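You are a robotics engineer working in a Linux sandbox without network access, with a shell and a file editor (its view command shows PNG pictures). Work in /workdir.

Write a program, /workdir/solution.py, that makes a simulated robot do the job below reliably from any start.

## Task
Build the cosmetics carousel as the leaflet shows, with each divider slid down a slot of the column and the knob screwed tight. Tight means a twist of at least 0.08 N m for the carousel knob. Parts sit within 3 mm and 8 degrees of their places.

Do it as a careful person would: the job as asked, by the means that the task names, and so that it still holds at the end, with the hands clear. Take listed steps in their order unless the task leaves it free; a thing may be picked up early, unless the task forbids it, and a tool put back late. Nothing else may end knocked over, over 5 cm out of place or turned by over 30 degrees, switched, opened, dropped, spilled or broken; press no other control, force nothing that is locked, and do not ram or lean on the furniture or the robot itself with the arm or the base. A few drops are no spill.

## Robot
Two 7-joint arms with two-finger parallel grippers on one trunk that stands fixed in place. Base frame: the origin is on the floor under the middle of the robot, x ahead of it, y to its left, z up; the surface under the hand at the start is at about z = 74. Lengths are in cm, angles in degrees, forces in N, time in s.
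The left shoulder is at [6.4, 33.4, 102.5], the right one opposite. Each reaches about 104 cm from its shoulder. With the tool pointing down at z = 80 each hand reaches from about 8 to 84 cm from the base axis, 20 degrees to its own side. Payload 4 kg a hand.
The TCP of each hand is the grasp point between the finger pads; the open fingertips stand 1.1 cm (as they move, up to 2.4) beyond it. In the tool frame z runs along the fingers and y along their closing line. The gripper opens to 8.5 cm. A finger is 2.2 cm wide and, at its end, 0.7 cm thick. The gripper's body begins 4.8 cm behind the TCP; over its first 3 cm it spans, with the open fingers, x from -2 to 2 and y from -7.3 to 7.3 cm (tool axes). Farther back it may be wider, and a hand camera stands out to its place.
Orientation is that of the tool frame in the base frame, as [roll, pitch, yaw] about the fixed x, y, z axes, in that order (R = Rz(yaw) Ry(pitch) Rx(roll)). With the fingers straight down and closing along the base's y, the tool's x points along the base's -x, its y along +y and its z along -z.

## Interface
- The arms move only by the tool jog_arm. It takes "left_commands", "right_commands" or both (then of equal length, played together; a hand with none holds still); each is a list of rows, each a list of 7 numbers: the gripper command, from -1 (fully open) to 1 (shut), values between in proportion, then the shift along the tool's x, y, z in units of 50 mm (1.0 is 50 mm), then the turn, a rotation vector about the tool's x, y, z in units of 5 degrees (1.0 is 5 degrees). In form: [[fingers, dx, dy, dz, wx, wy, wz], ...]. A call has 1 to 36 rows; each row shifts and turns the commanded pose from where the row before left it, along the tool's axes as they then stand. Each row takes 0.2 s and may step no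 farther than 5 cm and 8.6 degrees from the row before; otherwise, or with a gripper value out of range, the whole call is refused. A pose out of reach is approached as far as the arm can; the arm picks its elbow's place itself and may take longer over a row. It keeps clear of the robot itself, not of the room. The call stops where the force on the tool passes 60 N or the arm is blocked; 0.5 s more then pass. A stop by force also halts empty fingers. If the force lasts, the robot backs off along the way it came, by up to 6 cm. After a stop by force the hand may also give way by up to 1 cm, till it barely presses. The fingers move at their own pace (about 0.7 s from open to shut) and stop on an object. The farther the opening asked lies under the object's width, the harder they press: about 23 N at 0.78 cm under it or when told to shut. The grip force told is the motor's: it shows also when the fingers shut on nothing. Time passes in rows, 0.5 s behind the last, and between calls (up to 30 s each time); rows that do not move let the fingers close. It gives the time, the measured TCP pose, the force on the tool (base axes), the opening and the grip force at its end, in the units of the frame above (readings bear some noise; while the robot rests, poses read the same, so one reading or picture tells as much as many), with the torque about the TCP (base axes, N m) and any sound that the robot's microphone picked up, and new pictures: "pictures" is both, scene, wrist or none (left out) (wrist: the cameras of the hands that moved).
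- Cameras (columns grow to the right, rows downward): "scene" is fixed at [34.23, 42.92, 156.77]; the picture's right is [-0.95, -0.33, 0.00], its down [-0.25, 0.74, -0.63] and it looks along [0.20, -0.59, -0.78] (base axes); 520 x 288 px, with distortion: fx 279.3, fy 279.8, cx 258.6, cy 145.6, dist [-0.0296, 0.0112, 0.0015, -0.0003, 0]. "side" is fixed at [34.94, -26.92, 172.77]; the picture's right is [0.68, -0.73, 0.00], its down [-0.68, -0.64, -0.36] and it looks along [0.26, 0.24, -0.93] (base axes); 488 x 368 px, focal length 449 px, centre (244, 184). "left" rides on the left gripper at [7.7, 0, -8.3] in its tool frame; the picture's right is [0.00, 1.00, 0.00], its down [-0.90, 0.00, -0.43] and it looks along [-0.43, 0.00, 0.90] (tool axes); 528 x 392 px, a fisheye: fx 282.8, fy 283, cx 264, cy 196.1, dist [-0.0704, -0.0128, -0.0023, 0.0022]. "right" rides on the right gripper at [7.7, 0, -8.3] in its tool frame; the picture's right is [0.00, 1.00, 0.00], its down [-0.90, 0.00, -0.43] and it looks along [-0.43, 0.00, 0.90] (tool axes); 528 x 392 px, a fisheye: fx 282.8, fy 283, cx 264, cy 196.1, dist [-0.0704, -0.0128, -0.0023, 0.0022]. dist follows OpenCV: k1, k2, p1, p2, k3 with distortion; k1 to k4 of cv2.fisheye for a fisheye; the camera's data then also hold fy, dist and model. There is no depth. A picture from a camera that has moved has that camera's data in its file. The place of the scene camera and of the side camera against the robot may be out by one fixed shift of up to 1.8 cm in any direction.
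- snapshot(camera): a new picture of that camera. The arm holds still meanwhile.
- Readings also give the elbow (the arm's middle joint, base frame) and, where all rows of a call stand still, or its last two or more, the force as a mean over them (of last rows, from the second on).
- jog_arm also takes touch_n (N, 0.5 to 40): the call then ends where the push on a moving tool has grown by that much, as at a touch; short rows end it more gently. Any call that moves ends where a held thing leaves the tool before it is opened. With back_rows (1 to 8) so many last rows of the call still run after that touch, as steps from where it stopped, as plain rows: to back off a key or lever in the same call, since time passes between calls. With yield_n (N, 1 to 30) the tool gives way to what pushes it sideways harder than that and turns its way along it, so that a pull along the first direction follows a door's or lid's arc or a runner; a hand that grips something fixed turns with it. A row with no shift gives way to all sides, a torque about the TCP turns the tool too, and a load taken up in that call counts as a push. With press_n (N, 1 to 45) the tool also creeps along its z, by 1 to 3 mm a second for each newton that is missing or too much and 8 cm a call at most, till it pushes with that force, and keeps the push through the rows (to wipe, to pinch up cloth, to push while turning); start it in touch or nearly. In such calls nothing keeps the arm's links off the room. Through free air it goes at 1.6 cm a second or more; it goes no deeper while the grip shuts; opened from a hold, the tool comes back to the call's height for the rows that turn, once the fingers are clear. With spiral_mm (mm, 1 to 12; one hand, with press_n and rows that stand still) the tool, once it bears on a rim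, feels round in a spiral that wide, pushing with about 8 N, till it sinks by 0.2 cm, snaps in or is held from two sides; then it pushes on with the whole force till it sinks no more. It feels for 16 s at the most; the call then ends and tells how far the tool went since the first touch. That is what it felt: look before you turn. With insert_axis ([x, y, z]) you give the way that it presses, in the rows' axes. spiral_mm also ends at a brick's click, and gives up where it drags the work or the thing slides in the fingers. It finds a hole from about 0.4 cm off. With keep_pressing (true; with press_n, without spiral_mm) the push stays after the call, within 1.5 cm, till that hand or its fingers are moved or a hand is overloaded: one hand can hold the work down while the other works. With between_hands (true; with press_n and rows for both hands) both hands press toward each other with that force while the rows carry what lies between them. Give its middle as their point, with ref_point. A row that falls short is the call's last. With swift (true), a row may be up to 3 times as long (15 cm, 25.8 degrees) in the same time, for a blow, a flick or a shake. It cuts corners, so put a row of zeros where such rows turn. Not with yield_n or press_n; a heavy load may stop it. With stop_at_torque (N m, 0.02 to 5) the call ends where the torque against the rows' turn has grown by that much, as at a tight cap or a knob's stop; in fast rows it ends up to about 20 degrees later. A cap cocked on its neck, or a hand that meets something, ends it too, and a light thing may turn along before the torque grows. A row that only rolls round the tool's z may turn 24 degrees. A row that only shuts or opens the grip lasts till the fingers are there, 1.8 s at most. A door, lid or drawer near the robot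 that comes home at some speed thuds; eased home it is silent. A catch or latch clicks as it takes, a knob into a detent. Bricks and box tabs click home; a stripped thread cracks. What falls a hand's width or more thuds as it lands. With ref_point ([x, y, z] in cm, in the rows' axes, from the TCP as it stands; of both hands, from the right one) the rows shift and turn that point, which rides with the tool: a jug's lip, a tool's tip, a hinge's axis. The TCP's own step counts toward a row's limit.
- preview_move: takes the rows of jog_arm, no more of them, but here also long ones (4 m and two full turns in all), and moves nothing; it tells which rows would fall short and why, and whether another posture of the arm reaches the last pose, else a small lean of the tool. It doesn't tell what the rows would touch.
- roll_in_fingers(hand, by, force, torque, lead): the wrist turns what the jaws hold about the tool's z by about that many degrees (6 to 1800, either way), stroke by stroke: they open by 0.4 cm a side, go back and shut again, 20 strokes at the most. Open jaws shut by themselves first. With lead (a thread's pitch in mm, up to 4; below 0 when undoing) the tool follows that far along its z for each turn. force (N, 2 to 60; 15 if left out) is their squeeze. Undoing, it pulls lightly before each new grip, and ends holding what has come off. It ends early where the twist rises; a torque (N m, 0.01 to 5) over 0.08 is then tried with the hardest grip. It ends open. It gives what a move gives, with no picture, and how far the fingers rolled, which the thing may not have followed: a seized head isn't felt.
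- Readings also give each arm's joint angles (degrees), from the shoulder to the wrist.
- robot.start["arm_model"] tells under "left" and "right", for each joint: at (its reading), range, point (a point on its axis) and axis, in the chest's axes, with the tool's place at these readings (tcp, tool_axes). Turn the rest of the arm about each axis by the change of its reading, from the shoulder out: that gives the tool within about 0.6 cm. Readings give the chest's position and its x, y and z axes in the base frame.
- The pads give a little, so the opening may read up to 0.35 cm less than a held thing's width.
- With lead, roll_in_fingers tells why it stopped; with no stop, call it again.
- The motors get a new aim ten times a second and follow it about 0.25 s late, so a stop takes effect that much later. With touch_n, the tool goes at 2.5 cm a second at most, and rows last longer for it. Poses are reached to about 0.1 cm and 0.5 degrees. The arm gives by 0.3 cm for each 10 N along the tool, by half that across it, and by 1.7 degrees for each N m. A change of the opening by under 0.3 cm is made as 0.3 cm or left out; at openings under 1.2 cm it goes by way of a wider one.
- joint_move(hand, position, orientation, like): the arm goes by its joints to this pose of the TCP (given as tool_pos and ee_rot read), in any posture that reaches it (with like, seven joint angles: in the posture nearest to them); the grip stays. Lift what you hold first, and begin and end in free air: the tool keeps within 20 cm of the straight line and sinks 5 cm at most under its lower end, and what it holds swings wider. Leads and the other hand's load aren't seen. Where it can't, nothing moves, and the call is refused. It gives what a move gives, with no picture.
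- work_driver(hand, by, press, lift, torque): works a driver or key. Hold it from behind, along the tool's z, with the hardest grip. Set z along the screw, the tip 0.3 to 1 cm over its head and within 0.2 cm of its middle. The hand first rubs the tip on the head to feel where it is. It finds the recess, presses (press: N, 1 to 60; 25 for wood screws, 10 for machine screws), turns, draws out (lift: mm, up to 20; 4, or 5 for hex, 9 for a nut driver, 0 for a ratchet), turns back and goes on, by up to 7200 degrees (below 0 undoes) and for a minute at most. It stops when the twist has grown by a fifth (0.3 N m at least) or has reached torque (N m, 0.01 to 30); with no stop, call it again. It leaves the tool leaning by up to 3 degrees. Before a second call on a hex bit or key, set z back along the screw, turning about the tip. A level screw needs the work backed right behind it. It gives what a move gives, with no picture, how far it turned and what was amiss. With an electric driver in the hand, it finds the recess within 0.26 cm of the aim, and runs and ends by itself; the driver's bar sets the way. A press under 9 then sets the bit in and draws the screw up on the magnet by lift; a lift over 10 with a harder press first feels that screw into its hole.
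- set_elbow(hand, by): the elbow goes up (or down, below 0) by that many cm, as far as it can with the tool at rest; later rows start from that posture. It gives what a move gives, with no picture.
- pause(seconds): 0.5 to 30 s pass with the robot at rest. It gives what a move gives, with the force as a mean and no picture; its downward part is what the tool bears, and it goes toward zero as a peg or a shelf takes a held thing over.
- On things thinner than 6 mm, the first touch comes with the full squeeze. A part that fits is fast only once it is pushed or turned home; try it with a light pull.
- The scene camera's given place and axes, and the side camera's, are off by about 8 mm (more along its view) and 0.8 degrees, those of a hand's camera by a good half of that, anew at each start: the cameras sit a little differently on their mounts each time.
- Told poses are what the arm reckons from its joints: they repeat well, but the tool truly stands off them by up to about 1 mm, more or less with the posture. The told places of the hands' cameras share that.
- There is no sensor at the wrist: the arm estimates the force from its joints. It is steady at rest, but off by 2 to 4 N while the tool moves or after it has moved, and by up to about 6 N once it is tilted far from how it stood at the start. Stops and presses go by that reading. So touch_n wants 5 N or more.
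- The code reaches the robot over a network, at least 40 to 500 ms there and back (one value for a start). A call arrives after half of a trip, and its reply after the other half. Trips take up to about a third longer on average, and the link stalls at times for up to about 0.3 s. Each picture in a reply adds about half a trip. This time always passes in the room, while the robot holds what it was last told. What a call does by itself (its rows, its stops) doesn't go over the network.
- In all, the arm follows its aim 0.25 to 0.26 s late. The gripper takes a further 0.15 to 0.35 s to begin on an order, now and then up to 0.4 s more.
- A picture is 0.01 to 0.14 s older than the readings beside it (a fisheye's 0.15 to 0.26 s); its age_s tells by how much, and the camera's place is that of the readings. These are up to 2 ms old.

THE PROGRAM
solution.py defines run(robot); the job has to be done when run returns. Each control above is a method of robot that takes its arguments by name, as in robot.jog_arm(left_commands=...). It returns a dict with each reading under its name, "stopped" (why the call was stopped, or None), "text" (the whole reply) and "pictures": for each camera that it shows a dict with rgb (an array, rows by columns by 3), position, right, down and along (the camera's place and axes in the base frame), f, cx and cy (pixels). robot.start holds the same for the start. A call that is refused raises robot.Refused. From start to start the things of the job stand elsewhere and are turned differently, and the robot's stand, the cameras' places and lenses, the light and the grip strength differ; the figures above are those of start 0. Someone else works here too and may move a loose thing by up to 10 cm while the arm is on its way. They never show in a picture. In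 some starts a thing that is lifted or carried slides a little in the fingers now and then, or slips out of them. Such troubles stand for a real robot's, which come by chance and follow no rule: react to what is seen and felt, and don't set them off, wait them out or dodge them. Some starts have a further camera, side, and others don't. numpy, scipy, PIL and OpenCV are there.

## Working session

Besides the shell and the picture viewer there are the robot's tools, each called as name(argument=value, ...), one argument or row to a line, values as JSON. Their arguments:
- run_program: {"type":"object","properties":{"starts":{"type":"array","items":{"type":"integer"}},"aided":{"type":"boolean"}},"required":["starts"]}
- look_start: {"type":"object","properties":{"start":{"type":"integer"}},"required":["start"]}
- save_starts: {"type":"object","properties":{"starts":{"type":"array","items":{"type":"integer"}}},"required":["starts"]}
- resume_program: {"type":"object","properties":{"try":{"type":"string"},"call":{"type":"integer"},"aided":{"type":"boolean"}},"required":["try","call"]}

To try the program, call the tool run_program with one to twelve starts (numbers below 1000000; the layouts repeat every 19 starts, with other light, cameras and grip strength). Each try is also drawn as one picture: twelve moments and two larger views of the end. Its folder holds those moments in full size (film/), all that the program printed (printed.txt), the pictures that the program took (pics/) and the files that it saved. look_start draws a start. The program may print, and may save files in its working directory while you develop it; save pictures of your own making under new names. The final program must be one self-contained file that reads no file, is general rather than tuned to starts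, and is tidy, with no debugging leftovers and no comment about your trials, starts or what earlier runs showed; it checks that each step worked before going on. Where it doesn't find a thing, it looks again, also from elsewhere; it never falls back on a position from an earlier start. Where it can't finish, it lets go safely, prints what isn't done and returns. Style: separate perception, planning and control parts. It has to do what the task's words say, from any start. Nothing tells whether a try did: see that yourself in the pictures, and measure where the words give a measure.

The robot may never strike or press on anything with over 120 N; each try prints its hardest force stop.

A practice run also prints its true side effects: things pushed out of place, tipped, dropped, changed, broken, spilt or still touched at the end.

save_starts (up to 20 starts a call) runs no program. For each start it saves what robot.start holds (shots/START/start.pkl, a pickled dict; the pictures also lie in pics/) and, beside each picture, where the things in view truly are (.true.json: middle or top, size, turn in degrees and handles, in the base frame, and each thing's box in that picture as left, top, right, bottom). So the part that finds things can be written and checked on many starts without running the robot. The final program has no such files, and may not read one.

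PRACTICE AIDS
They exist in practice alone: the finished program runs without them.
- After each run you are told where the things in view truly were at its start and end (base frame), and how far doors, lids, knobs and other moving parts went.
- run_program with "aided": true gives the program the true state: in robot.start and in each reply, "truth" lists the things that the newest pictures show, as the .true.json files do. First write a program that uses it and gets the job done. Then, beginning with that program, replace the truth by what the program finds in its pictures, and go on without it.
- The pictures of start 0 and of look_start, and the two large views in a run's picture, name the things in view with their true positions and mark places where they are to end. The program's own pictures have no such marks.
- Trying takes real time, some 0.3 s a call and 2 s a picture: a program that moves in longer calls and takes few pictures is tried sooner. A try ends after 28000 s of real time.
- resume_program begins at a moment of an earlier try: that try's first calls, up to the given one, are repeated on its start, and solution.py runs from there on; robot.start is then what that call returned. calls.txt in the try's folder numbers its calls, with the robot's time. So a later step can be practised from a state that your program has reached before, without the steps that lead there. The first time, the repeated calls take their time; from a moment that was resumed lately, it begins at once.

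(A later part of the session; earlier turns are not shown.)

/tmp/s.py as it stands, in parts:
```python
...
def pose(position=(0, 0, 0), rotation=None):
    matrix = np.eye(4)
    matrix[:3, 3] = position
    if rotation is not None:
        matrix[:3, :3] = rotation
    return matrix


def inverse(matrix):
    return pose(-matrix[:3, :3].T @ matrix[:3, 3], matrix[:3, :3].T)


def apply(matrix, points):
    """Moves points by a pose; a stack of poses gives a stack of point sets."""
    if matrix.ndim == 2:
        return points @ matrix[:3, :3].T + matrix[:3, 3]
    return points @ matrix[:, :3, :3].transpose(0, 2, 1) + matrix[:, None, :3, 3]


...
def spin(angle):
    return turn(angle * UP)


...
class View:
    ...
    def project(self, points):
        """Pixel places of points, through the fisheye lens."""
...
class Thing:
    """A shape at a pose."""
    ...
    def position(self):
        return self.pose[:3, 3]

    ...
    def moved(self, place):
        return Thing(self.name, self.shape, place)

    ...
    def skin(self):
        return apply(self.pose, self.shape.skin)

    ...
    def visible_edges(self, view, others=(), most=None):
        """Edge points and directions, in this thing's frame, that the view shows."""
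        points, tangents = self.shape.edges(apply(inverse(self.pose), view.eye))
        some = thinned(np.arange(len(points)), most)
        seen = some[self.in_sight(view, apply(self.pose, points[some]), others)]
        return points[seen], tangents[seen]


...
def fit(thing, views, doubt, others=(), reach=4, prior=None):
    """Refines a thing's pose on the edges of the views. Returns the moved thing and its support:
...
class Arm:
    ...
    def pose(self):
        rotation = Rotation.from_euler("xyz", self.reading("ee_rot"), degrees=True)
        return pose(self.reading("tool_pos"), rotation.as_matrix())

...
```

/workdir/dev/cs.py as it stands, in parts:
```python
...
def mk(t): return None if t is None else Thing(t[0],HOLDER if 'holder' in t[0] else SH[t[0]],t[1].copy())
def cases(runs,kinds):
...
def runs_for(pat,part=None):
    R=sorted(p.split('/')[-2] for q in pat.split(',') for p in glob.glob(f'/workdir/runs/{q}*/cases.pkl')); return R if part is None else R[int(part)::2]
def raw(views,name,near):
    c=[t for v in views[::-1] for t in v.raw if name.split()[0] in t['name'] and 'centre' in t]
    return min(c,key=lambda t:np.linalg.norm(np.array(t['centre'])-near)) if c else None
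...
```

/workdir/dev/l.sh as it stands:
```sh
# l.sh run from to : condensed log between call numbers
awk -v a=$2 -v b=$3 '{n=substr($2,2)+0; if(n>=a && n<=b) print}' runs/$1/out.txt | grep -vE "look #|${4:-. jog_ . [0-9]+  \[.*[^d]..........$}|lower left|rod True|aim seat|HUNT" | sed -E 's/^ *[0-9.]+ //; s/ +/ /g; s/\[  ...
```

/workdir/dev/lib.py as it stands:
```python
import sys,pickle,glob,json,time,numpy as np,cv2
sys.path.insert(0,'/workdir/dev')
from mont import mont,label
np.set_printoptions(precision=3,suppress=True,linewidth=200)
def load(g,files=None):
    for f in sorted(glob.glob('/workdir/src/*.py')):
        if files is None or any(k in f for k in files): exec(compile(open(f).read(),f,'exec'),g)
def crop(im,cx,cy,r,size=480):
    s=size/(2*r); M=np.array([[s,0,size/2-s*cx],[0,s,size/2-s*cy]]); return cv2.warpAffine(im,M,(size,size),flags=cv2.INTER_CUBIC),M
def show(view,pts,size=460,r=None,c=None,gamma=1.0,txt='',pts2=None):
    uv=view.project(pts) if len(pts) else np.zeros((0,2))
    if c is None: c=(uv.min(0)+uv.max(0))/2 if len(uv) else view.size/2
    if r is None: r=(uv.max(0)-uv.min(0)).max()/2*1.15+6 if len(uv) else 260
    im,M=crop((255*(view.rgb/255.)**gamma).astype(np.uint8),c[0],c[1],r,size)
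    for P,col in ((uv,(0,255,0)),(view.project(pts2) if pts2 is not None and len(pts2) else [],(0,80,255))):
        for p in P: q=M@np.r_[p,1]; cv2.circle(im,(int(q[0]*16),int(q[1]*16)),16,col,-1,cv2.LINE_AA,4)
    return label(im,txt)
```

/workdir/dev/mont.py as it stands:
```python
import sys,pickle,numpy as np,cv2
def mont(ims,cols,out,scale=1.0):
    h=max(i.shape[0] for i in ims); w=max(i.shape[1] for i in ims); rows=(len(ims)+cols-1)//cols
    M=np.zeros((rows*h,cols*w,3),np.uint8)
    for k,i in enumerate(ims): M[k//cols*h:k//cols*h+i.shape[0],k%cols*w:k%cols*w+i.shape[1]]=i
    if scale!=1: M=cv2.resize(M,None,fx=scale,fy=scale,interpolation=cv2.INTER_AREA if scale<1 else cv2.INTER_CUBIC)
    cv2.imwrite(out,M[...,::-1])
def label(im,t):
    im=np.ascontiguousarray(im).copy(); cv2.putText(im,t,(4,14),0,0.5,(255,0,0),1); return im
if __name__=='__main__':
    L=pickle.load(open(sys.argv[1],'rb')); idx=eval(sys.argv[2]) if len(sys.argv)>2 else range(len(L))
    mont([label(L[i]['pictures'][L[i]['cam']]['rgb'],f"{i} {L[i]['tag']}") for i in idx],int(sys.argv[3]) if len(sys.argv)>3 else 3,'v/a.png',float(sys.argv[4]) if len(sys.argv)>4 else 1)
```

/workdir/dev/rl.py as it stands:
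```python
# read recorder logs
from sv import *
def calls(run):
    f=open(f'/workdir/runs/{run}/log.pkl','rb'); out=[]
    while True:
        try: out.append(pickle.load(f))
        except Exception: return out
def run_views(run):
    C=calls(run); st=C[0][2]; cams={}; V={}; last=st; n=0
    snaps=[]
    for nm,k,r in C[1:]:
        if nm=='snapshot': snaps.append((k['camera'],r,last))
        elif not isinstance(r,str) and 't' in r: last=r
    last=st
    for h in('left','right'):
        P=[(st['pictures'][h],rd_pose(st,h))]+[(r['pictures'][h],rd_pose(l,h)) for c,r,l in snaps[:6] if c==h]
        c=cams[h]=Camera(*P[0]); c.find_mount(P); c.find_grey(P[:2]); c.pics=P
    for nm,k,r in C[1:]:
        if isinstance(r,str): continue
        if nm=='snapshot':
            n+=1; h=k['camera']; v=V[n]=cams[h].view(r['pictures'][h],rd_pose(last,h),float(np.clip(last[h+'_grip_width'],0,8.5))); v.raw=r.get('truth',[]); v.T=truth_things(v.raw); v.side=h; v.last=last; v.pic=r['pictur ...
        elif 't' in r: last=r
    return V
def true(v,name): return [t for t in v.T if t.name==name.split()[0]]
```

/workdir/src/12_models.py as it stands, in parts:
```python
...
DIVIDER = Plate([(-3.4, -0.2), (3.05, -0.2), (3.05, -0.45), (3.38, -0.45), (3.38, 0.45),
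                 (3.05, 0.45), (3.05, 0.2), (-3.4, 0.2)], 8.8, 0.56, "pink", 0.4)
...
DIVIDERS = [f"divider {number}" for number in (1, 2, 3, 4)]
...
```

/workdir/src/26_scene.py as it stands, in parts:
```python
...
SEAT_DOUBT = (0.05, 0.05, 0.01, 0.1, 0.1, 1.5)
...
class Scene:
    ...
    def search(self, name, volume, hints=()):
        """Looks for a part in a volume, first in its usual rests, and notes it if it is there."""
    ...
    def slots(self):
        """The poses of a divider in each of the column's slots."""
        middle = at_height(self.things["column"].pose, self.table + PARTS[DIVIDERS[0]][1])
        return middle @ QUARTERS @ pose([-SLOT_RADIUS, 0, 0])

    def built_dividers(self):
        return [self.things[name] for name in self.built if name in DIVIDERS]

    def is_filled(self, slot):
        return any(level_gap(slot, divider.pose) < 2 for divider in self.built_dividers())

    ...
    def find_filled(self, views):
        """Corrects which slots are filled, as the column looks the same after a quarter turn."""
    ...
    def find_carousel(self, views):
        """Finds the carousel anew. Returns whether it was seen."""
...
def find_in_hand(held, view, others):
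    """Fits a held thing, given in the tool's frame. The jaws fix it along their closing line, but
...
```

run_program(
  starts=[101],
  aided=true,
)

```text
start 101: the program ran to its end; ended at 1071 s after 429 calls; force stops 0; side effects: none; picture: runs/025_start101/film.png
truly, at the start (base frame, cm): thrust bearing middle [74.5, 34.5, 75.9], turned 90.0 degrees; large carousel dish middle [60.6, 19.3, 76.0], turned 109.0 degrees; slotted column middle [54.9, 37.6, 78.5], turned -20.0 degrees; pink divider middle [64.6, -15.0, 79.3], turned -180.0 degrees; pink divider middle [64.6, -21.0, 79.3], turned -180.0 degrees; pink divider middle [64.6, -27.0, 79.3], turned -180.0 degrees; pink divider middle [64.6, -33.0, 79.3], turned -180.0 degrees; small carousel dish middle [77.5, -17.5, 75.6], turned 90.0 degrees; carousel washer middle [76.5, -27.5, 75.9], turned 90.0 degrees; carousel knob middle [61.5, -38.6, 76.4], turned -67.0 degrees; carousel foot middle [69.0, 0.0, 81.9], turned 90.0 degrees; carousel parts board middle [71.5, 0.0, 75.3], turned -90.0 degrees
truly, at the end (base frame, cm): thrust bearing middle [46.1, 0.1, 76.0], turned -128.0 degrees; large carousel dish middle [46.1, 0.2, 77.6], turned 97.0 degrees; slotted column middle [46.0, 0.1, 81.4], turned 112.0 degrees; pink divider middle [48.9, -24.1, 78.4], turned 9.0 degrees; pink divider middle [47.8, -3.8, 81.3], turned -64.0 degrees; pink divider middle [50.1, 1.7, 81.3], turned 20.0 degrees; pink divider middle [41.9, -1.5, 81.3], turned -161.0 degrees; small carousel dish middle [77.5, -17.5, 75.6], turned 90.0 degrees; carousel washer middle [76.5, -27.5, 75.9], turned 90.0 degrees; carousel knob middle [61.5, -38.6, 76.4], turned -67.0 degrees; blue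 t-shirt middle [68.3, -60.5, 77.2], its own corners (two of the hem, then the upper outer ends) [[60.4, -61.0, 74.1], [67.6, -60.2, 74.1], [73.3, -70.4, 74.1], [62.8, -52.9, 74.1]], the middle of its top edge [76.7, -62.8, 74.5], 21% lying open
Trouble with the divider 3: the divider 3 doesn't sit right.
Trouble with the divider 3: there is no room or reach to grip the divider 3.
Trouble with the divider 3: the divider 3 didn't go in.
Trouble with the divider 3: the divider 3 didn't go in.
Trouble with the divider 3: the divider 3 didn't go in.
Trouble with the divider 3: the divider 3 didn't go in.
Trouble with the divider 3: the divider 3 didn't go in.
Trouble with the divider 3: the divider 3 can't be put in place as it is held.
Trouble with the divider 3: the divider 3 didn't go in.
Trouble with the divider 3: the divider 3 can't be put in place as it is held.
Trouble with the divider 3: the divider 3 didn't go in.
Trouble with the divider 3: the divider 3 didn't go in.
Trouble with the divider 3: the divider 3 didn't go in.
Trouble with the divider 3: the divider 3 didn't go in.
Trouble with the divider 3: the divider 3 didn't go in.
Not done: divider 3, small dish, washer, knob (the divider 3 didn't go in).
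```

```bash
cd /workdir; grep -n "TWIST\|TROUBLE\|=====\|ASKEW" runs/025_start101/out.txt | cut -c1-200
```

```text
23:  19.7 c11 ===== foot real 144
49:  67.0 c30 ===== bearing real 358
90: 117.6 c52 ===== large dish real 479
127: 164.4 c74 ===== column real 597
166: 210.1 c96 ===== divider 1 real 728
199: 251.1 c115 TWIST
207: 259.5 c121 ===== divider 2 real 883
245: 302.8 c143 ===== divider 3 real 1007
296: 369.2 c170 TROUBLE the divider 3 doesn't sit right
330: 424.8 c184 TROUBLE there is no room or reach to grip the divider 3
333: 437.2 c186 ===== divider 4 real 1385
370: 476.7 c207 TWIST
378: 485.6 c213 ===== divider 3 real 1499
423: 557.5 c237 TROUBLE the divider 3 didn't go in
445: 594.8 c249 TROUBLE the divider 3 didn't go in
467: 631.9 c261 TROUBLE the divider 3 didn't go in
489: 669.2 c273 TROUBLE the divider 3 didn't go in
511: 706.6 c285 TROUBLE the divider 3 didn't go in
514: 711.4 c287 TROUBLE the divider 3 can't be put in place as it is held
590: 821.2 c335 TROUBLE the divider 3 didn't go in
593: 825.9 c337 TROUBLE the divider 3 can't be put in place as it is held
640: 899.3 c368 TROUBLE the divider 3 didn't go in
662: 936.3 c380 TROUBLE the divider 3 didn't go in
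684: 973.6 c392 TROUBLE the divider 3 didn't go in
706:1010.5 c404 TROUBLE the divider 3 didn't go in
728:1047.7 c416 TROUBLE the divider 3 didn't go in
```

View /workdir/runs/025_start101/film.png

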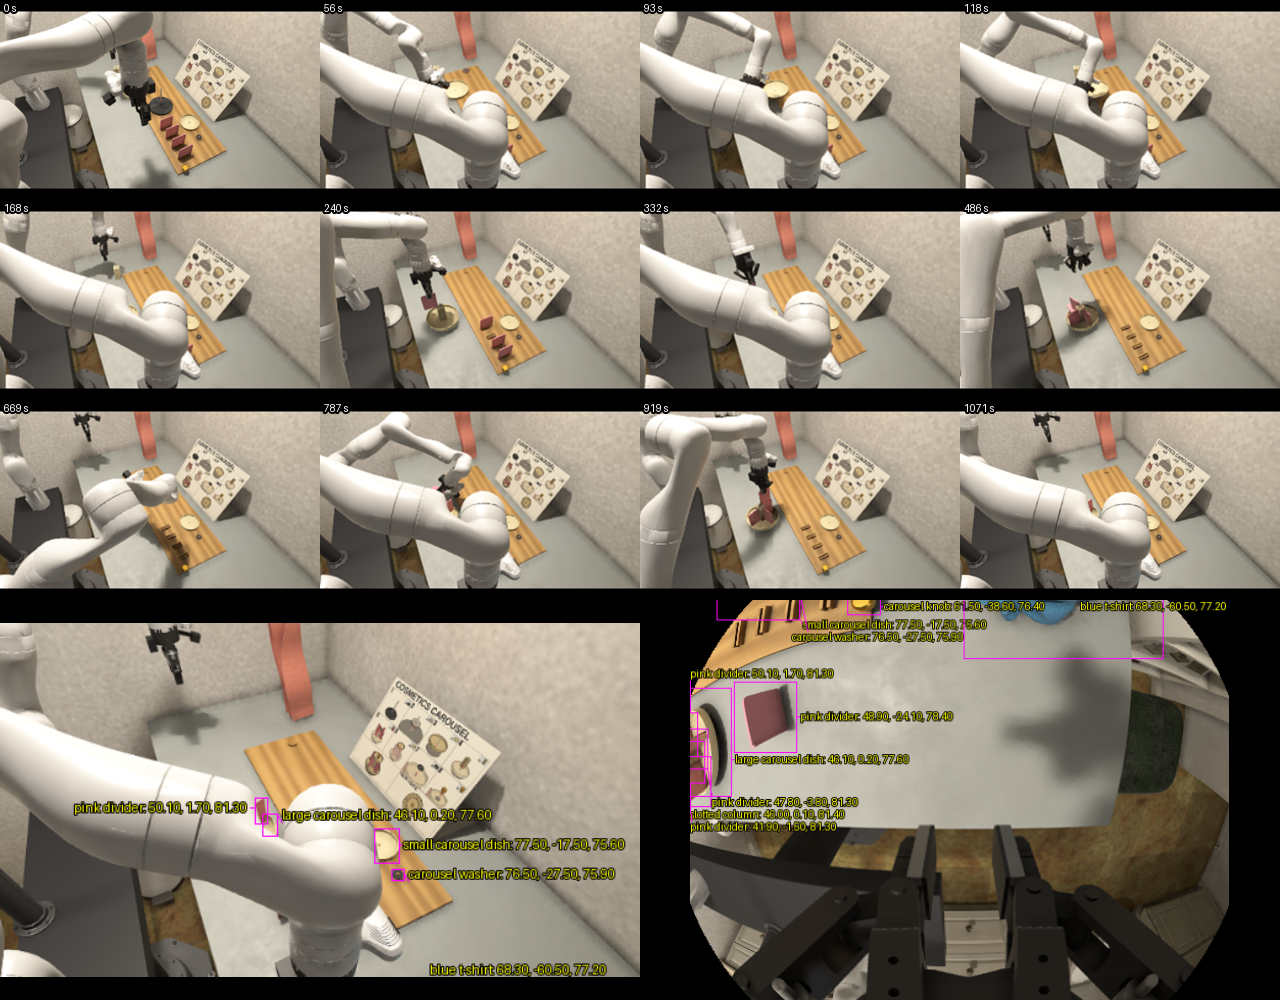

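```bash
cd /workdir; tail -1 runs/025_start101/out.txt; sh dev/l.sh 025_start101 108 275
```

```text
1071.0 c429 END real 3311
c108 hand d[0.03 0. 0.33] rot[0.2 0.4 -0.3] world [38.68 -7.56 93.28] t0 TRUE [38.7,-7.6,93.1] y-180.0 t1
c110 hand d[0.01 -0.01 -0.02] rot[0.1 -0.1 -0.1] world [41.76 0.1 93.4] t0 TRUE [41.7,0.0,93.2] y-180.0 t1
c110 turn column [46.12 0.1 81.4] tilt0.0 az0 yaw-179.5 TRUE [46.1,0.1,81.4] y0.0 t0
c112 hand d[0.01 0.01 0.04] rot[-0.1 0.3 -0.] world [41.73 0.03 91.67] t0 TRUE [41.7,0.0,91.5] y-180.0 t0
c113 r 15 T [42.17,0.06,93.96] F [-0.9,1.6,2.3] w 0.4 
c114 hand d[0.13 -0. 0.11] rot[0. 1.8 -0.] world [41.83 0.04 89.] t2 TRUE [41.6,0.0,88.9] y-180.0 t0
c114 is_in True
c115 r 19 {'touch_n': 12.0} [42.12,0.03,86.4] F [3.2,1.6,5.2] w 0.4 
c115 TWIST
c121 shows True [41.72 0.06 81.3] TRUE [41.7,-0.7,81.3] y-169.0 t0
c121 ===== divider 2 real 883
c121 plan divider 2 right [65.22 -26.96 83.86] [0. -0. 0.] final=True
c125 id 0.70 divider 2 [64.66 -26.97 79.37] tilt0.0 az145 yaw0.2 TRUE [64.6,-27.0,79.3] y-180.0 t0
c125 plan divider 2 right [65.16 -26.97 83.87] [0.2 -0. -0.] final=True
c127 r 7 T [65.15,-26.99,83.94] F [0.3,0.7,2.8] w 2.59 
c131 hand d[0.04 -0. -0.07] rot[0.2 0.3 -0.1] world [53.65 -7.38 93.81] t1 TRUE [53.6,-7.3,93.7] y-89.0 t1
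c133 hand d[-0.01 0.01 -0.01] rot[-0.2 0.1 -0.2] world [46.15 -4.26 93.74] t0 TRUE [46.1,-4.2,93.7] y-89.0 t0
c133 turn column [46.21 -0. 81.4] tilt0.0 az0 yaw-171.0 TRUE [46.0,0.0,81.4] y7.0 t0
c135 hand d[-0.02 0.02 0.02] rot[-0.3 0.1 0.] world [46.94 -4.32 91.71] t1 TRUE [46.9,-4.3,91.6] y-81.0 t0
c136 r 16 T [46.8,-3.9,93.58] F [1.2,1.8,1.7] w 0.4 
c137 hand d[0.01 -0.01 -0.] rot[0.1 0.2 -0.2] world [46.85 -4.39 89.07] t0 TRUE [46.8,-4.3,89.0] y-81.0 t1
c137 is_in True
c138 r 19 {'touch_n': 12.0} [46.71,-3.92,85.94] F [0.9,1.0,1.9] w 0.4 
c143 shows True [46.9 -4.35 81.3] TRUE [46.6,-4.4,81.3] y-81.0 t0
c143 ===== divider 3 real 1007
c143 plan divider 3 left [64.51 -14.93 83.69] [0. 24. 0.] final=True
c149 id 0.53 divider 3 [64.58 -14.97 79.21] tilt0.9 az-148 yaw0.4 TRUE [64.6,-15.0,79.3] y-180.0 t0
c149 plan divider 3 left [64.54 -14.97 83.59] [0.4 24. 0.] final=True
c151 l 8 T [64.56,-14.96,83.58] F [1.2,0.4,0.3] w 2.56 
c155 hand d[-0.17 0.02 0.16] rot[-0.4 -0. -0.] world [39.47 -1.49 93.36] t0 TRUE [39.5,-1.5,93.7] y99.0 t0
c157 hand d[-0.35 -0. 0.1] rot[0. -3.8 -0.1] world [45.46 6.23 93.2] t4 TRUE [45.6,6.0,93.7] y99.0 t0
c157 turn column [46.13 -0.04 81.4] tilt0.0 az0 yaw-173.0 TRUE [46.0,0.0,81.4] y7.0 t0
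c159 hand d[-0.01 0. 0.01] rot[-0.1 0. -0.] world [45.59 4.37 91.73] t0 TRUE [45.7,4.1,92.3] y97.0 t3
c160 l 16 T [45.63,4.31,94.5] F [0.9,1.7,-1.1] w 0.4 TOUCH
c161 l 6 T [45.66,4.32,94.5] F [1.8,1.0,-1.3] w 0.4 TOUCH
c162 l 3 {'press_n': 8.0, [45.66,4.24,94.37] F [5.3,4.7,5.9] w 0.4 TEXT left joints allow a turn about the tool's z of: [180.0,-280.0] the left tool went since the first 
c163 hand d[-0.17 0.06 -0.07] rot[-0.6 -2.8 0.] world [45.67 4.38 89.5] t2 TRUE [45.8,4.0,90.2] y95.0 t4
c163 is_in True
c164 l 20 {'touch_n': 12.0} [45.61,4.25,94.37] F [-0.8,1.6,1.4] w 0.4 TOUCH
c165 hand d[0.04 -0.01 0.01] rot[-0.1 0.6 0.] world [45.65 4.35 89.51] t1 TRUE [45.8,4.0,90.2] y96.0 t4
c165 is_in True
c170 shows False [45.6 4.33 81.3] TRUE [45.7,6.9,81.9] y95.0 t75
c170 turn column [46.14 0.06 81.4] tilt0.0 az0 yaw-173.5 TRUE [46.2,-0.1,81.4] y3.0 t0
c170 id 0.42 divider 3 [45.75 6.22 81.12] tilt98.1 az-85 yaw-80.5 TRUE [45.7,6.9,81.9] y95.0 t75
c170 TROUBLE the divider 3 doesn't sit right
c172 plan divider 3 left [45.33 10.76 80.17] [95.8 -45. 0.9] final=False
c176 id 0.30 divider 3 [45.85 5.76 81.94] tilt1.6 az117 yaw-85.5 TRUE [45.7,6.9,81.9] y95.0 t75
c176 plan divider 3 left [45.89 5.26 86.43] [-85.5 -0. -0.] final=True
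c180 id 0.22 divider 3 [45.65 9.22 80.73] tilt132.5 az-85 yaw-90.0 TRUE [45.7,6.9,81.9] y95.0 t75
c180 plan divider 3 left [45.36 11.76 84.44] [91.6 -25. -2.8] final=True
c184 id 0.20 divider 3 [45.99 0.27 80.37] tilt0.9 az-21 yaw90.6 TRUE [41.8,-0.6,81.3] y-170.0 t0
c184 plan divider 3 None
c184 TROUBLE there is no room or reach to grip the divider 3
c186 ===== divider 4 real 1385
c186 plan divider 4 right [65.5 -33.02 83.85] [-0.1 -12. -0.] final=True
c192 id 0.63 divider 4 [64.66 -32.95 79.45] tilt0.3 az-138 yaw-0.2 TRUE [64.6,-33.0,79.3] y-180.0 t0
c192 plan divider 4 right [65.44 -32.95 83.92] [-0.2 -12. -0.] final=True
c194 r 7 T [65.49,-32.91,83.95] F [0.8,0.4,1.6] w 2.59 
c198 hand d[0.11 0.02 0.37] rot[-0.2 0.8 -0.4] world [38.04 5.91 93.38] t1 TRUE [38.0,5.8,93.2] y97.0 t1
c200 hand d[0. -0.01 0.02] rot[0.2 0.1 -0.2] world [45.64 4.38 93.19] t1 TRUE [45.6,4.3,93.1] y96.0 t1
c200 turn column [46.21 0.05 81.4] tilt0.0 az0 yaw-175.5 TRUE [46.2,-0.1,81.4] y3.0 t0
c202 hand d[0. 0. 0.02] rot[-0.1 0.1 -0.] world [45.85 4.47 91.73] t0 TRUE [45.8,4.4,91.6] y94.0 t0
c203 r 16 T [45.96,3.58,94.14] F [0.8,0.3,5.6] w 0.4 
c204 hand d[-0.01 0.01 0.02] rot[-0.1 -0.1 0.1] world [45.85 4.48 89.22] t0 TRUE [45.8,4.4,89.1] y94.0 t0
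c204 is_in True
c205 r 19 {'touch_n': 12.0} [46.02,3.5,93.86] F [0.5,-0.1,2.3] w 0.4 TOUCH
c206 r 19 {'touch_n': 12.0} [46.0,3.56,93.83] F [0.0,-0.8,3.6] w 0.4 TOUCH
c207 hand d[0.02 0.01 0.11] rot[-0.2 -0.1 0.1] world [45.9 4.45 88.8] t0 TRUE [45.8,4.4,88.8] y94.0 t2
c207 is_in True
c207 TWIST
c213 shows False [45.86 4.43 81.3] TRUE [44.2,3.9,83.8] y114.0 t1
c213 ===== divider 3 real 1499
c219 turn column [46.13 0.03 81.4] tilt0.0 az0 yaw-156.5 TRUE [46.1,-0.1,81.4] y24.0 t0
c219 id 0.48 divider 3 [44.7 6.19 78.81] tilt70.2 az104 yaw-165.1 TRUE [44.7,6.1,78.7] y15.0 t70
c219 plan divider 3 right [43.85 9.59 80.58] [105.3 -12. 2.] final=True
c223 id 0.55 divider 3 [44.7 6.16 78.84] tilt69.6 az104 yaw-165.4 TRUE [44.7,6.1,78.7] y15.0 t70
c223 plan divider 3 right [43.87 9.55 80.65] [105. -12. 1.8] final=True
c225 r 8 T [43.87,9.6,80.6] F [-0.6,-0.1,1.8] w 8.51 
c229 hand d[-0.03 -0.02 0.21] rot[0.2 1.8 0.3] world [62.14 -1.02 93.7] t2 TRUE [62.0,-1.0,93.7] y23.0 t2
c231 hand d[-0. -0. 0.02] rot[-0.1 0.2 0.] world [51.52 -7.08 93.51] t2 TRUE [51.5,-7.1,93.5] y23.0 t2
c231 turn column [46.13 0.1 81.4] tilt0.0 az0 yaw-161.5 TRUE [46.1,0.1,81.4] y107.0 t0
c233 hand d[0.01 -0. -0.03] rot[0.2 -0.1 -0.1] world [50.34 1.48 91.75] t0 TRUE [50.3,1.5,91.8] y18.0 t0
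c234 r 16 T [50.49,1.1,94.33] F [-1.7,0.4,1.5] w 6.8 TOUCH
c235 r 8 T [50.51,1.09,94.33] F [-0.8,1.2,1.7] w 6.8 TOUCH
c236 r 3 {'press_n': 8.0, [50.59,0.81,94.32] F [0.2,2.4,5.7] w 6.8 TEXT right joints allow a turn about the tool's z of: [310.0,-130.0] the right tool went since the firs
c237 hand d[0. 0. -0.01] rot[0.1 -0. -0.] world [50.47 1.26 90.25] t0 TRUE [50.4,1.3,90.2] y17.0 t0
c237 is_in False
c237 TROUBLE the divider 3 didn't go in
c241 hand d[-0. 0. 0.01] rot[-0.1 0.1 0.2] world [60.82 -3.05 93.73] t0 TRUE [60.8,-3.0,93.7] y18.0 t0
c243 hand d[-0. 0. 0.01] rot[-0.1 0. 0.] world [48.71 -7.44 93.68] t0 TRUE [48.7,-7.4,93.7] y18.0 t0
c243 turn column [46.15 0.05 81.4] tilt0.0 az0 yaw-161.5 TRUE [46.1,0.0,81.4] y108.0 t0
c245 hand d[0. -0. -0.02] rot[0.2 -0.2 -0.1] world [50.23 1.53 91.72] t0 TRUE [50.2,1.6,91.7] y18.0 t0
c246 r 16 T [50.45,1.13,94.39] F [-1.0,1.9,2.1] w 6.8 TOUCH
c247 r 8 T [50.45,1.13,94.39] F [-0.5,0.7,1.6] w 6.8 TOUCH
c248 r 3 {'press_n': 8.0, [49.96,1.42,94.29] F [4.1,-3.6,5.6] w 6.8 TEXT right joints allow a turn about the tool's z of: [310.0,-130.0] the right tool went since the fir
c249 hand d[-0. -0. -0.16] rot[0.1 -2.7 0.2] world [49.91 1.69 90.3] t3 TRUE [49.8,1.7,90.3] y18.0 t3
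c249 is_in False
c249 TROUBLE the divider 3 didn't go in
c253 hand d[-0.05 -0. 0.02] rot[-0.1 -0.4 0.] world [60.9 -3.06 93.62] t1 TRUE [60.8,-3.0,93.6] y18.0 t1
c255 hand d[-0. -0. 0.02] rot[-0.1 0. 0.] world [50.3 -7.61 93.67] t0 TRUE [50.2,-7.6,93.7] y18.0 t0
c255 turn column [46.17 0.12 81.4] tilt0.0 az0 yaw-160.0 TRUE [46.0,0.1,81.4] y111.0 t0
c257 hand d[-0.01 0. -0.01] rot[0.1 -0.1 -0.1] world [50.3 1.53 91.72] t0 TRUE [50.2,1.6,91.8] y20.0 t0
c258 r 16 T [50.55,1.01,94.25] F [-1.9,0.9,0.4] w 6.8 TOUCH
c259 r 8 T [50.55,0.99,94.26] F [-1.0,1.1,-0.5] w 6.8 TOUCH
c260 r 3 {'press_n': 8.0, [50.2,0.96,94.2] F [-2.3,0.6,10.4] w 6.8 TEXT right joints allow a turn about the tool's z of: [310.0,-130.0] the right tool went since the firs
c261 hand d[0.08 0.01 0.07] rot[-0. 2.2 -0.1] world [49.96 1.58 90.2] t3 TRUE [49.9,1.6,90.2] y23.0 t3
c261 is_in False
c261 TROUBLE the divider 3 didn't go in
c265 hand d[-0.01 -0.01 0.] rot[-0. -0. 0.1] world [60.72 -2.91 93.63] t0 TRUE [60.7,-2.9,93.7] y20.0 t0
c267 hand d[0.03 0.01 -0.01] rot[-0.1 0.2 -0.] world [50.26 -7.32 93.73] t0 TRUE [50.2,-7.3,93.7] y20.0 t0
c267 turn column [46.14 0.07 81.4] tilt0.0 az0 yaw-158.5 TRUE [46.0,0.1,81.4] y113.0 t0
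c269 hand d[-0.04 -0.01 0.01] rot[0. -0.3 -0.1] world [50.43 1.8 91.68] t0 TRUE [50.3,1.8,91.7] y21.0 t0
c270 r 15 T [50.47,1.36,94.25] F [-1.6,1.3,1.7] w 6.8 TOUCH
c271 r 8 T [50.48,1.36,94.24] F [-1.7,0.9,-0.4] w 6.8 TOUCH
c272 r 3 {'press_n': 8.0, [50.08,0.96,94.23] F [6.3,3.9,6.2] w 6.8 TEXT right joints allow a turn about the tool's z of: [310.0,-130.0] the right tool went since the firs
c273 hand d[0.04 -0.01 0.07] rot[-0.2 1.4 0.2] world [49.93 1.49 90.19] t2 TRUE [49.8,1.5,90.3] y23.0 t2
c273 is_in False
c273 TROUBLE the divider 3 didn't go in
```

```bash
cd /workdir/dev; cat > w1.py <<'E'
from cs import *
ims=[]
for c in cases(['025_start101'],['hand']):
    if not 155<=c['call']<=163: continue
    v=c['views'][0]; held=mk(c['held']); others=[mk(t) for t in c['others']]
    r=find_in_hand(held,v,others); t=raw([v],'divider',apply(v.tool,r.position))
    w=r.moved(v.tool@r.pose); tr=held.moved(pose(t['centre'],spin(t['yaw']+180)))
    print(c['call'],held.position.round(2),r.position.round(2),apply(inverse(v.tool),tr.position).round(2),t['tilt'])
    P=[apply(x.pose,x.visible_edges(v,others)[0]) for x in (w,tr)]
    uv=v.project(w.skin()); cc=(uv.min(0)+uv.max(0))/2
    ims.append(show(v,P[0][::3],480,r=110,c=cc,gamma=.8,pts2=P[1][::3])); ims.append(show(v,P[0][:1],480,r=110,c=cc,gamma=.8))
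mont(ims,4,'/workdir/v/a.png')
E
python3 w1.py; grep -n "def show" -A14 lib.py
```

```text
155 [-1.76  0.    4.  ] [-1.92  0.02  4.17] [-1.78 -0.    3.86] 0
157 [-1.92  0.02  4.17] [-2.28  0.02  4.27] [-1.84 -0.08  3.92] 0
159 [-2.28  0.02  4.27] [-2.29  0.02  4.28] [-1.77 -0.06  3.9 ] 3
163 [-2.29  0.02  4.28] [-2.45  0.08  4.21] [-1.78 -0.03  3.78] 4
10:def show(view,pts,size=460,r=None,c=None,gamma=1.0,txt='',pts2=None):
11-    uv=view.project(pts) if len(pts) else np.zeros((0,2))
12-    if c is None: c=(uv.min(0)+uv.max(0))/2 if len(uv) else view.size/2
13-    if r is None: r=(uv.max(0)-uv.min(0)).max()/2*1.15+6 if len(uv) else 260
14-    im,M=crop((255*(view.rgb/255.)**gamma).astype(np.uint8),c[0],c[1],r,size)
15-    for P,col in ((uv,(0,255,0)),(view.project(pts2) if pts2 is not None and len(pts2) else [],(0,80,255))):
16-        for p in P: q=M@np.r_[p,1]; cv2.circle(im,(int(q[0]*16),int(q[1]*16)),16,col,-1,cv2.LINE_AA,4)
17-    return label(im,txt)
```

View /workdir/v/a.png

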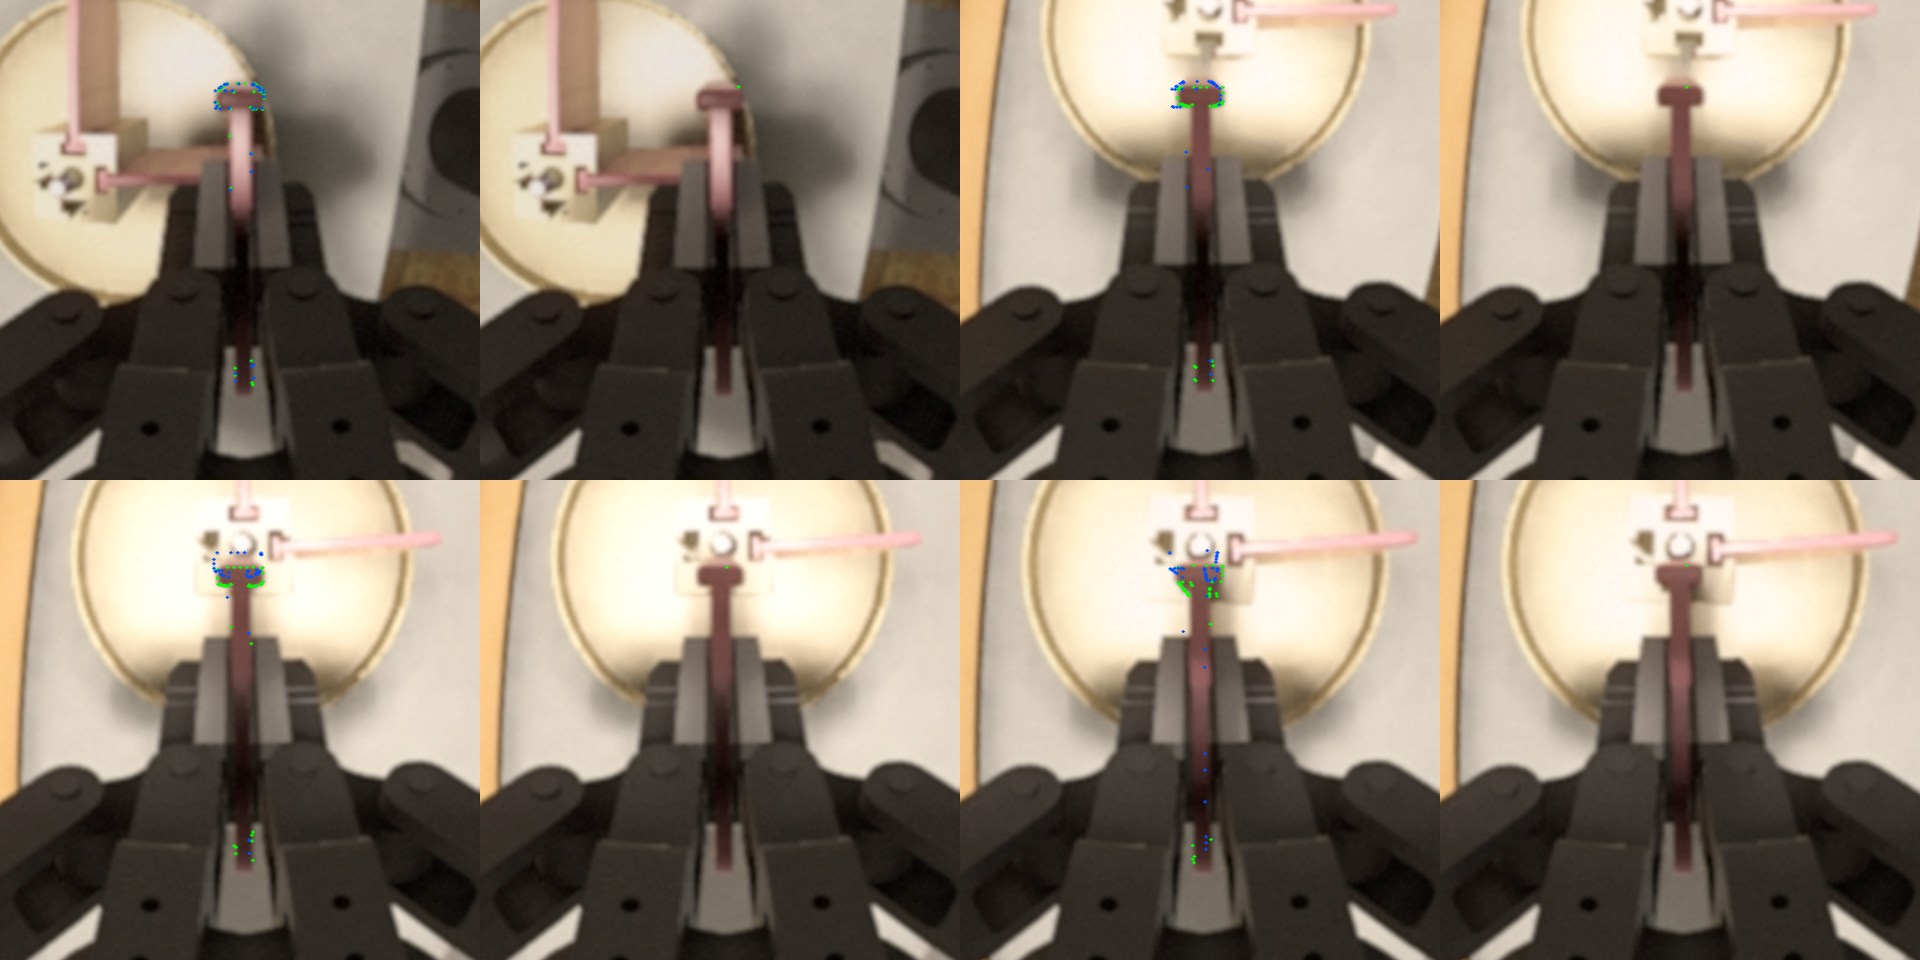

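```bash
cd /workdir; cat > dev/w2.py <<'E'
import re,glob,numpy as np,collections
E=collections.defaultdict(list); D=[]
for f in sorted(glob.glob('/workdir/runs/0[012]*/out.txt')):
    if f.split('/')[-2][:3]<'010': continue
    part=None; lean=None; errs=[]; afterlow=False; w=None
    for l in open(f):
        m=re.search(r'===== (\w+)',l)
        if m: part=m.group(1)
        m=re.search(r'plan divider \d \w+ \[[^]]*\] \[([^]]*)\] final=(\w+)',l)
        if m: lean=round(float(m.group(1).split()[1])); fin=m.group(2)=='True'
        m=re.search(r' w ([\d.]+) ',l)
        if m: w=float(m.group(1))
        if part!='divider': continue
        if 'lower left' in l: afterlow=True
        if 'aim seat' in l: aimed=True
        m=re.search(r'hand d.*world \[([^]]*)\] t\d+ TRUE \[([^]]*)\]',l)
        if m:
            a=np.array(m.group(1).split(),float); b=np.array(m.group(2).split(','),float)
            if np.linalg.norm(a-b)<2 and fin: E[(lean,w>3)].append(np.linalg.norm(a-b))
            if a[2]<90.8 and afterlow and fin: D.append((round(90.3-a[2],2),round(90.3-b[2],2),f.split('/')[-2],l.split()[1]))
            afterlow=False
for k in sorted(E): print(k,len(E[k]),np.percentile(E[k],[50,90,100]).round(2))
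print(len(D)); print([d for d in sorted(D) if d[0]<1.05 and '025' not in d[2]])
E
python3 dev/w2.py; grep "c162" runs/025_start101/out.txt | cut -c200-700; cd dev; cat > w3.py <<'E'
from cs import *
import time
n=0
for c in cases(runs_for('011,013,014,015,025',sys.argv[1]),['carousel']):
    S=c['scene']; V=c['views']
    if not 0<len(S.built_dividers())<4 or not V[0].held: continue
    if c['id'].startswith('25') and c['call']>260 and n%3: n+=1; continue
    n+=1
    if not S.find_carousel(V): print(c['id'],'no'); continue
    others=S.others(*DIVIDERS); T=[t for v in V for t in v.raw if 'divider' in t['name'] and 'centre' in t]
    o=[]
    for slot in S.slots():
        s=fit(Thing('divider',DIVIDER,slot),V,SEAT_DOUBT,others)[1]; tr=any(np.linalg.norm(slot[:3,3]-t['centre'])<1 for t in T)
        o.append('%s%s %5.2f'%('F' if S.is_filled(slot) else '.','T' if tr else '.',s))
    before=[S.is_filled(s) for s in S.slots()]; S.find_filled(V)
    print(c['id'],' '.join(o),'CHANGED' if before!=[S.is_filled(s) for s in S.slots()] else '',flush=True)
E
(timeout 500 python3 w3.py 0 > /tmp/a0 2>&1 & timeout 500 python3 w3.py 1 > /tmp/a1 2>&1; wait); cat /tmp/a0 /tmp/a1
```

```text
(-36, True) 13 [0.18 0.22 0.23]
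(-25, True) 4 [0.15 0.16 0.16]
(-12, False) 45 [0.14 0.36 0.49]
(-12, True) 21 [0.09 0.14 0.17]
(0, False) 77 [0.15 0.29 1.83]
(12, False) 4 [0.09 0.11 0.12]
(24, False) 5 [0.64 0.8  0.81]
(35, True) 8 [0.11 0.14 0.17]
(45, True) 4 [0.07 0.13 0.15]
47
[(np.float64(0.05), np.float64(0.1), '013_start47', 'c214'), (np.float64(0.08), np.float64(0.2), '013_start47', 'c202'), (np.float64(0.81), np.float64(-0.8), '013_start29', 'c229'), (np.float64(0.97), np.float64(1.0), '013_start29', 'c179')]
06 -22  38  76]  TEXT left joints allow a turn about the tool's z of: [180.0, -280.0] the left tool went since the first touch: [-0.05, -0.08, -0.08]
11_21/130 ..  0.01 ..  0.05 FT  0.41 ..  0.05 
11_21/151 ..  0.02 ..  0.04 FT  0.53 FT  0.46 
11_21/173 ..  0.07 FT  0.56 FT  0.46 FT  0.50 
11_29/264 ..  0.20 FT  0.54 ..  0.02 ..  0.17 
11_29/295 .. -0.07 FT  0.04 ..  0.01 .. -0.00 
11_29/319 FT  0.38 FT  0.10 ..  0.09 ..  0.03 
11_29/340 FT  0.43 FT  0.22 FT  0.44 .. -0.00 
11_29/349 FT  0.32 FT  0.15 FT  0.44 ..  0.03 
11_43/132 FT  0.47 ..  0.10 .. -0.03 ..  0.09 
11_43/155 FT  0.41 ..  0.01 ..  0.05 FT  0.37 
11_43/165 FT  0.38 ..  0.13 ..  0.08 FT  0.30 
11_43/190 FT  0.49 ..  0.10 FT  0.50 FT  0.31 
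13_29/153 FT  0.43 ..  0.08 .. -0.06 ..  0.08 
13_29/175 FT  0.40 ..  0.05 ..  0.02 FT  0.23 
13_29/223 FT  0.34 FT  0.36 .. -0.06 FT  0.33 
13_43/136 FT  0.50 ..  0.03 .. -0.03 ..  0.06 
13_43/162 FT  0.36 .. -0.03 ..  0.03 FT  0.41 
13_43/186 FT  0.51 ..  0.04 FT  0.58 FT  0.37 
14_39/312 ..  0.08 ..  0.16 FT  0.37 ..  0.02 
15_41/219 ..  0.17 ..  0.17 .. -0.01 FT  0.45 
15_41/293 .. -0.00 FT  0.37 ..  0.01 FT  0.31 
25_101/133 .. -0.02 ..  0.05 FT  0.50 ..  0.06 
25_101/157 .. -0.04 ..  0.26 FT  0.21 FT  0.30 
25_101/200 ..  0.01 ..  0.16 FT  0.26 FT  0.34 
25_101/231 .T  0.32 F. -0.06 FT  0.53 FT  0.26 CHANGED
25_101/243 .T  0.53 F. -0.02 FT  0.51 FT  0.42 CHANGED
25_101/255 .T  0.45 F. -0.08 FT  0.52 FT  0.53 CHANGED
25_101/267 .T  0.48 F. -0.07 FT  0.25 FT  0.53 CHANGED
25_101/362 .T  0.56 F.  0.00 FT  0.12 FT  0.49 CHANGED
25_101/398 .T  0.50 F. -0.04 FT  0.37 FT  0.55 CHANGED
11_24/130 FT  0.47 ..  0.13 ..  0.05 ..  0.09 
11_24/153 FT  0.62 ..  0.03 ..  0.06 FT  0.50 
11_24/176 FT  0.50 ..  0.06 FT  0.55 FT  0.45 
11_47/155 ..  0.08 .. -0.04 ..  0.08 FT  0.44 
13_38/223 FT  0.49 ..  0.02 .. -0.04 ..  0.05 
13_38/247 FT  0.49 ..  0.04 ..  0.01 FT  0.40 
13_38/269 FT  0.19 FT  0.26 ..  0.01 FT  0.42 
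13_47/152 ..  0.06 .. -0.04 ..  0.06 FT  0.44 
13_47/174 FT  0.39 .. -0.04 ..  0.01 FT  0.45 
13_47/196 FT  0.40 ..  0.05 FT  0.52 FT  0.40 
13_47/208 FT  0.40 ..  0.04 FT  0.48 FT  0.33 
13_47/220 FT  0.44 ..  0.03 FT  0.49 FT  0.38 
14_40/288 ..  0.02 .. -0.02 ..  0.17 FT  0.25 
14_40/429 FT  0.43 .. -0.02 ..  0.03 FT  0.44 CHANGED
15_42/214 ..  0.10 .. -0.04 ..  0.07 FT  0.51 
15_42/268 ..  0.07 .. -0.02 FT  0.41 FT  0.63 
```

```bash
cd /workdir; for r in runs/01[1345]_*; do echo $r $(tail -1 $r/out.txt); done; ls -ld --time-style=full-iso runs/01[678]_* | awk '{print $7,$9}' | sort | cut -c1-8,19-; nproc; uptime; sh dev/l.sh 014_start40 330 445 | grep -v "hand d\| T \[" | cut -c1-150
```

```text
runs/011_start21 385.9 c240 END real 941
runs/011_start24 525.7 c261 END real 1187
runs/011_start29 919.9 c463 END real 2017
runs/011_start38 269.3 c156 END real 581
runs/011_start43 500.4 c276 END real 1280
runs/011_start47 322.6 c201 END real 758
runs/013_start29 568.5 c287 END real 1473
runs/013_start38 800.6 c353 END real 2271
runs/013_start43 806.3 c350 END real 2400
runs/013_start47 777.3 c342 END real 2528
runs/014_start39 1207.6 c630 END real 2537
runs/014_start40 1067.7 c628 END real 2159
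runs/015_start41 1625.3 c669 END real 4250
runs/015_start42 1471.6 c565 END real 4234
04:02:29 runs/016_start102
04:03:12 runs/016_start100
04:04:09 runs/016_start105
04:05:14 runs/016_start104
04:49:09 runs/017_start114
04:49:41 runs/017_start106
04:50:15 runs/017_start108
04:50:40 runs/017_start109
04:51:20 runs/017_start117
04:53:19 runs/017_start115
05:36:35 runs/018_start118
05:36:47 runs/018_start113
05:36:56 runs/018_start112
05:37:13 runs/018_start107
05:37:23 runs/018_start103
05:37:38 runs/018_start110
05:37:57 runs/018_start116
05:55:22 runs/018_start101
06:23:30 runs/018_start111
2
 09:57:47 up 16:47,  0 users,  load average: 0.54, 0.20, 0.06
c333 id 0.49 divider 4 [54.91 -14.41 76.14] tilt89.1 az89 yaw-1.0 TRUE [54.9,-14.3,76.0] y179.0 t90
c333 plan divider 4 left [54. -10.91 78.32] [-86. -11. 24.4] final=False
c336 TROUBLE the fingers missed the divider 4
c339 plan divider 4 left [54. -10.91 78.32] [-86. -11. 24.4] final=False
c343 id 0.50 divider 4 [55.17 -13.99 76.2] tilt84.3 az79 yaw-13.7 TRUE [55.2,-13.9,76.1] y166.0 t85
c343 plan divider 4 None
c349 id 0.42 divider 4 [59.69 -34.34 80.34] tilt2.9 az-129 yaw1.1 TRUE [59.6,-33.7,80.1] y-180.0 t11
c349 TROUBLE there is no room or reach to grip the divider 4
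c351 ===== divider 2 real 1095
c351 plan divider 2 left [55.63 -15.99 83.7] [20.6 0. -11.2] final=True
c355 id 0.49 divider 2 [55.21 -13.91 76.23] tilt86.1 az78 yaw-13.5 TRUE [55.2,-13.9,76.1] y166.0 t85
c355 plan divider 2 right [53.37 -17.57 78.37] [-81.7 -40.4 31.6] final=True
c361 id 0.63 divider 2 [55.22 -13.94 76.11] tilt84.4 az78 yaw-14.0 TRUE [55.2,-13.9,76.1] y166.0 t85
c361 plan divider 2 right [53.33 -17.56 78.35] [-82.4 -40.5 31.3] final=True
c364 TROUBLE the fingers missed the divider 2
c367 plan divider 2 right [53.33 -17.56 78.35] [-82.4 -40.5 31.3] final=True
c369 . join r 0 {'position': [50.0,-23.413404,107.0],'orientation': [180.0,0.0,0.0],'like': [0,25,0,80,0,75,0]} [49.98,-23.48,107.0] F [-0.4,-1.1,0.6]
c373 id 0.63 divider 2 [55.18 -13.99 76.08] tilt84.9 az80 yaw-12.6 TRUE [55.1,-13.9,76.1] y167.0 t85
c373 plan divider 2 right [53.35 -17.66 78.37] [-80.9 -40.5 31.5] final=True
c376 TROUBLE the fingers missed the divider 2
c379 plan divider 2 right [53.35 -17.66 78.37] [-80.9 -40.5 31.5] final=True
c381 . join r 0 {'position': [50.0,-23.413404,107.0],'orientation': [180.0,0.0,0.0],'like': [0,25,0,80,0,75,0]} [49.97,-23.42,107.02] F [-0.3,-2.0,-0.
c385 id 0.61 divider 2 [55.16 -14.05 76.14] tilt85.2 az79 yaw-12.7 TRUE [55.1,-13.9,76.1] y167.0 t85
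c385 plan divider 2 right [53.32 -17.72 78.39] [-80.9 -40.4 31.7] final=True
c388 TROUBLE the fingers missed the divider 2
c391 plan divider 2 right [53.32 -17.72 78.39] [-80.9 -40.4 31.7] final=True
c393 . join r 0 {'position': [50.0,-23.413404,107.0],'orientation': [180.0,0.0,0.0],'like': [0,25,0,80,0,75,0]} [49.98,-23.43,106.94] F [0.1,-1.6,-0.1
c397 id 0.64 divider 2 [55.15 -14.05 76.13] tilt85.1 az79 yaw-12.7 TRUE [55.1,-13.9,76.1] y167.0 t85
c397 plan divider 2 right [53.3 -17.71 78.4] [-80.7 -40.3 32.] final=True
c400 TROUBLE the fingers missed the divider 2
c403 plan divider 2 right [53.3 -17.71 78.4] [-80.7 -40.3 32.] final=True
c405 . join r 0 {'position': [50.0,-23.413404,107.0],'orientation': [180.0,0.0,0.0],'like': [0,25,0,80,0,75,0]} [49.99,-23.43,106.98] F [-0.1,-1.2,-0.
c409 id 0.62 divider 2 [55.16 -14.02 76.13] tilt84.9 az80 yaw-12.7 TRUE [55.1,-13.9,76.1] y167.0 t85
c409 plan divider 2 right [53.32 -17.69 78.38] [-80.8 -40.3 31.8] final=True
c412 TROUBLE the fingers missed the divider 2
c415 GAVE UP divider 2 the fingers missed the divider 2
c415 ===== divider 4 real 1371
c415 plan divider 4 right [60.37 -34.5 84.82] [1.6 -12. 2.3] final=True
c417 . join r 0 {'position': [50.0,-23.413404,107.0],'orientation': [180.0,0.0,0.0],'like': [0,25,0,80,0,75,0]} [49.98,-23.39,106.98] F [0.9,-2.1,0.6]
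c421 id 0.53 divider 4 [59.58 -33.75 80.21] tilt10.5 az-88 yaw0.2 TRUE [59.6,-33.7,80.1] y-180.0 t11
c421 plan divider 4 right [60.37 -34.57 84.6] [2.3 -11.8 10.8] final=True
c429 turn column [44.06 -0.06 81.4] tilt0.0 az0 yaw89.5 TRUE [44.0,0.0,81.4] y1.0 t0
c434 r 3 {'press_n': 8.0, [44.09,3.43,86.79] F [-2.2,-3.1,-0.3] w 0.41 TEXT right joints allow a turn about the tool's z of: [90.0,-360.0]
c436 r 5 {'touch_n': 12.0} [44.09,3.48,85.95] F [-1.4,-3.2,0.3] w 0.41 
c441 shows True [44.09 4.34 81.3] TRUE [44.1,4.3,81.3] y90.0 t0
c441 ===== small dish real 1504
c441 plan small dish right [69.58 -13.39 77.81] [35.8 -0. 0.] final=True
c445 id 0.70 small dish [72.5 -17.53 75.7] tilt0.4 az-149 yaw-0.0 TRUE [72.5,-17.5,75.6] y90.0 t0
c445 plan small dish right [69.9 -13.2 77.98] [31. -0. 0.] final=True
```

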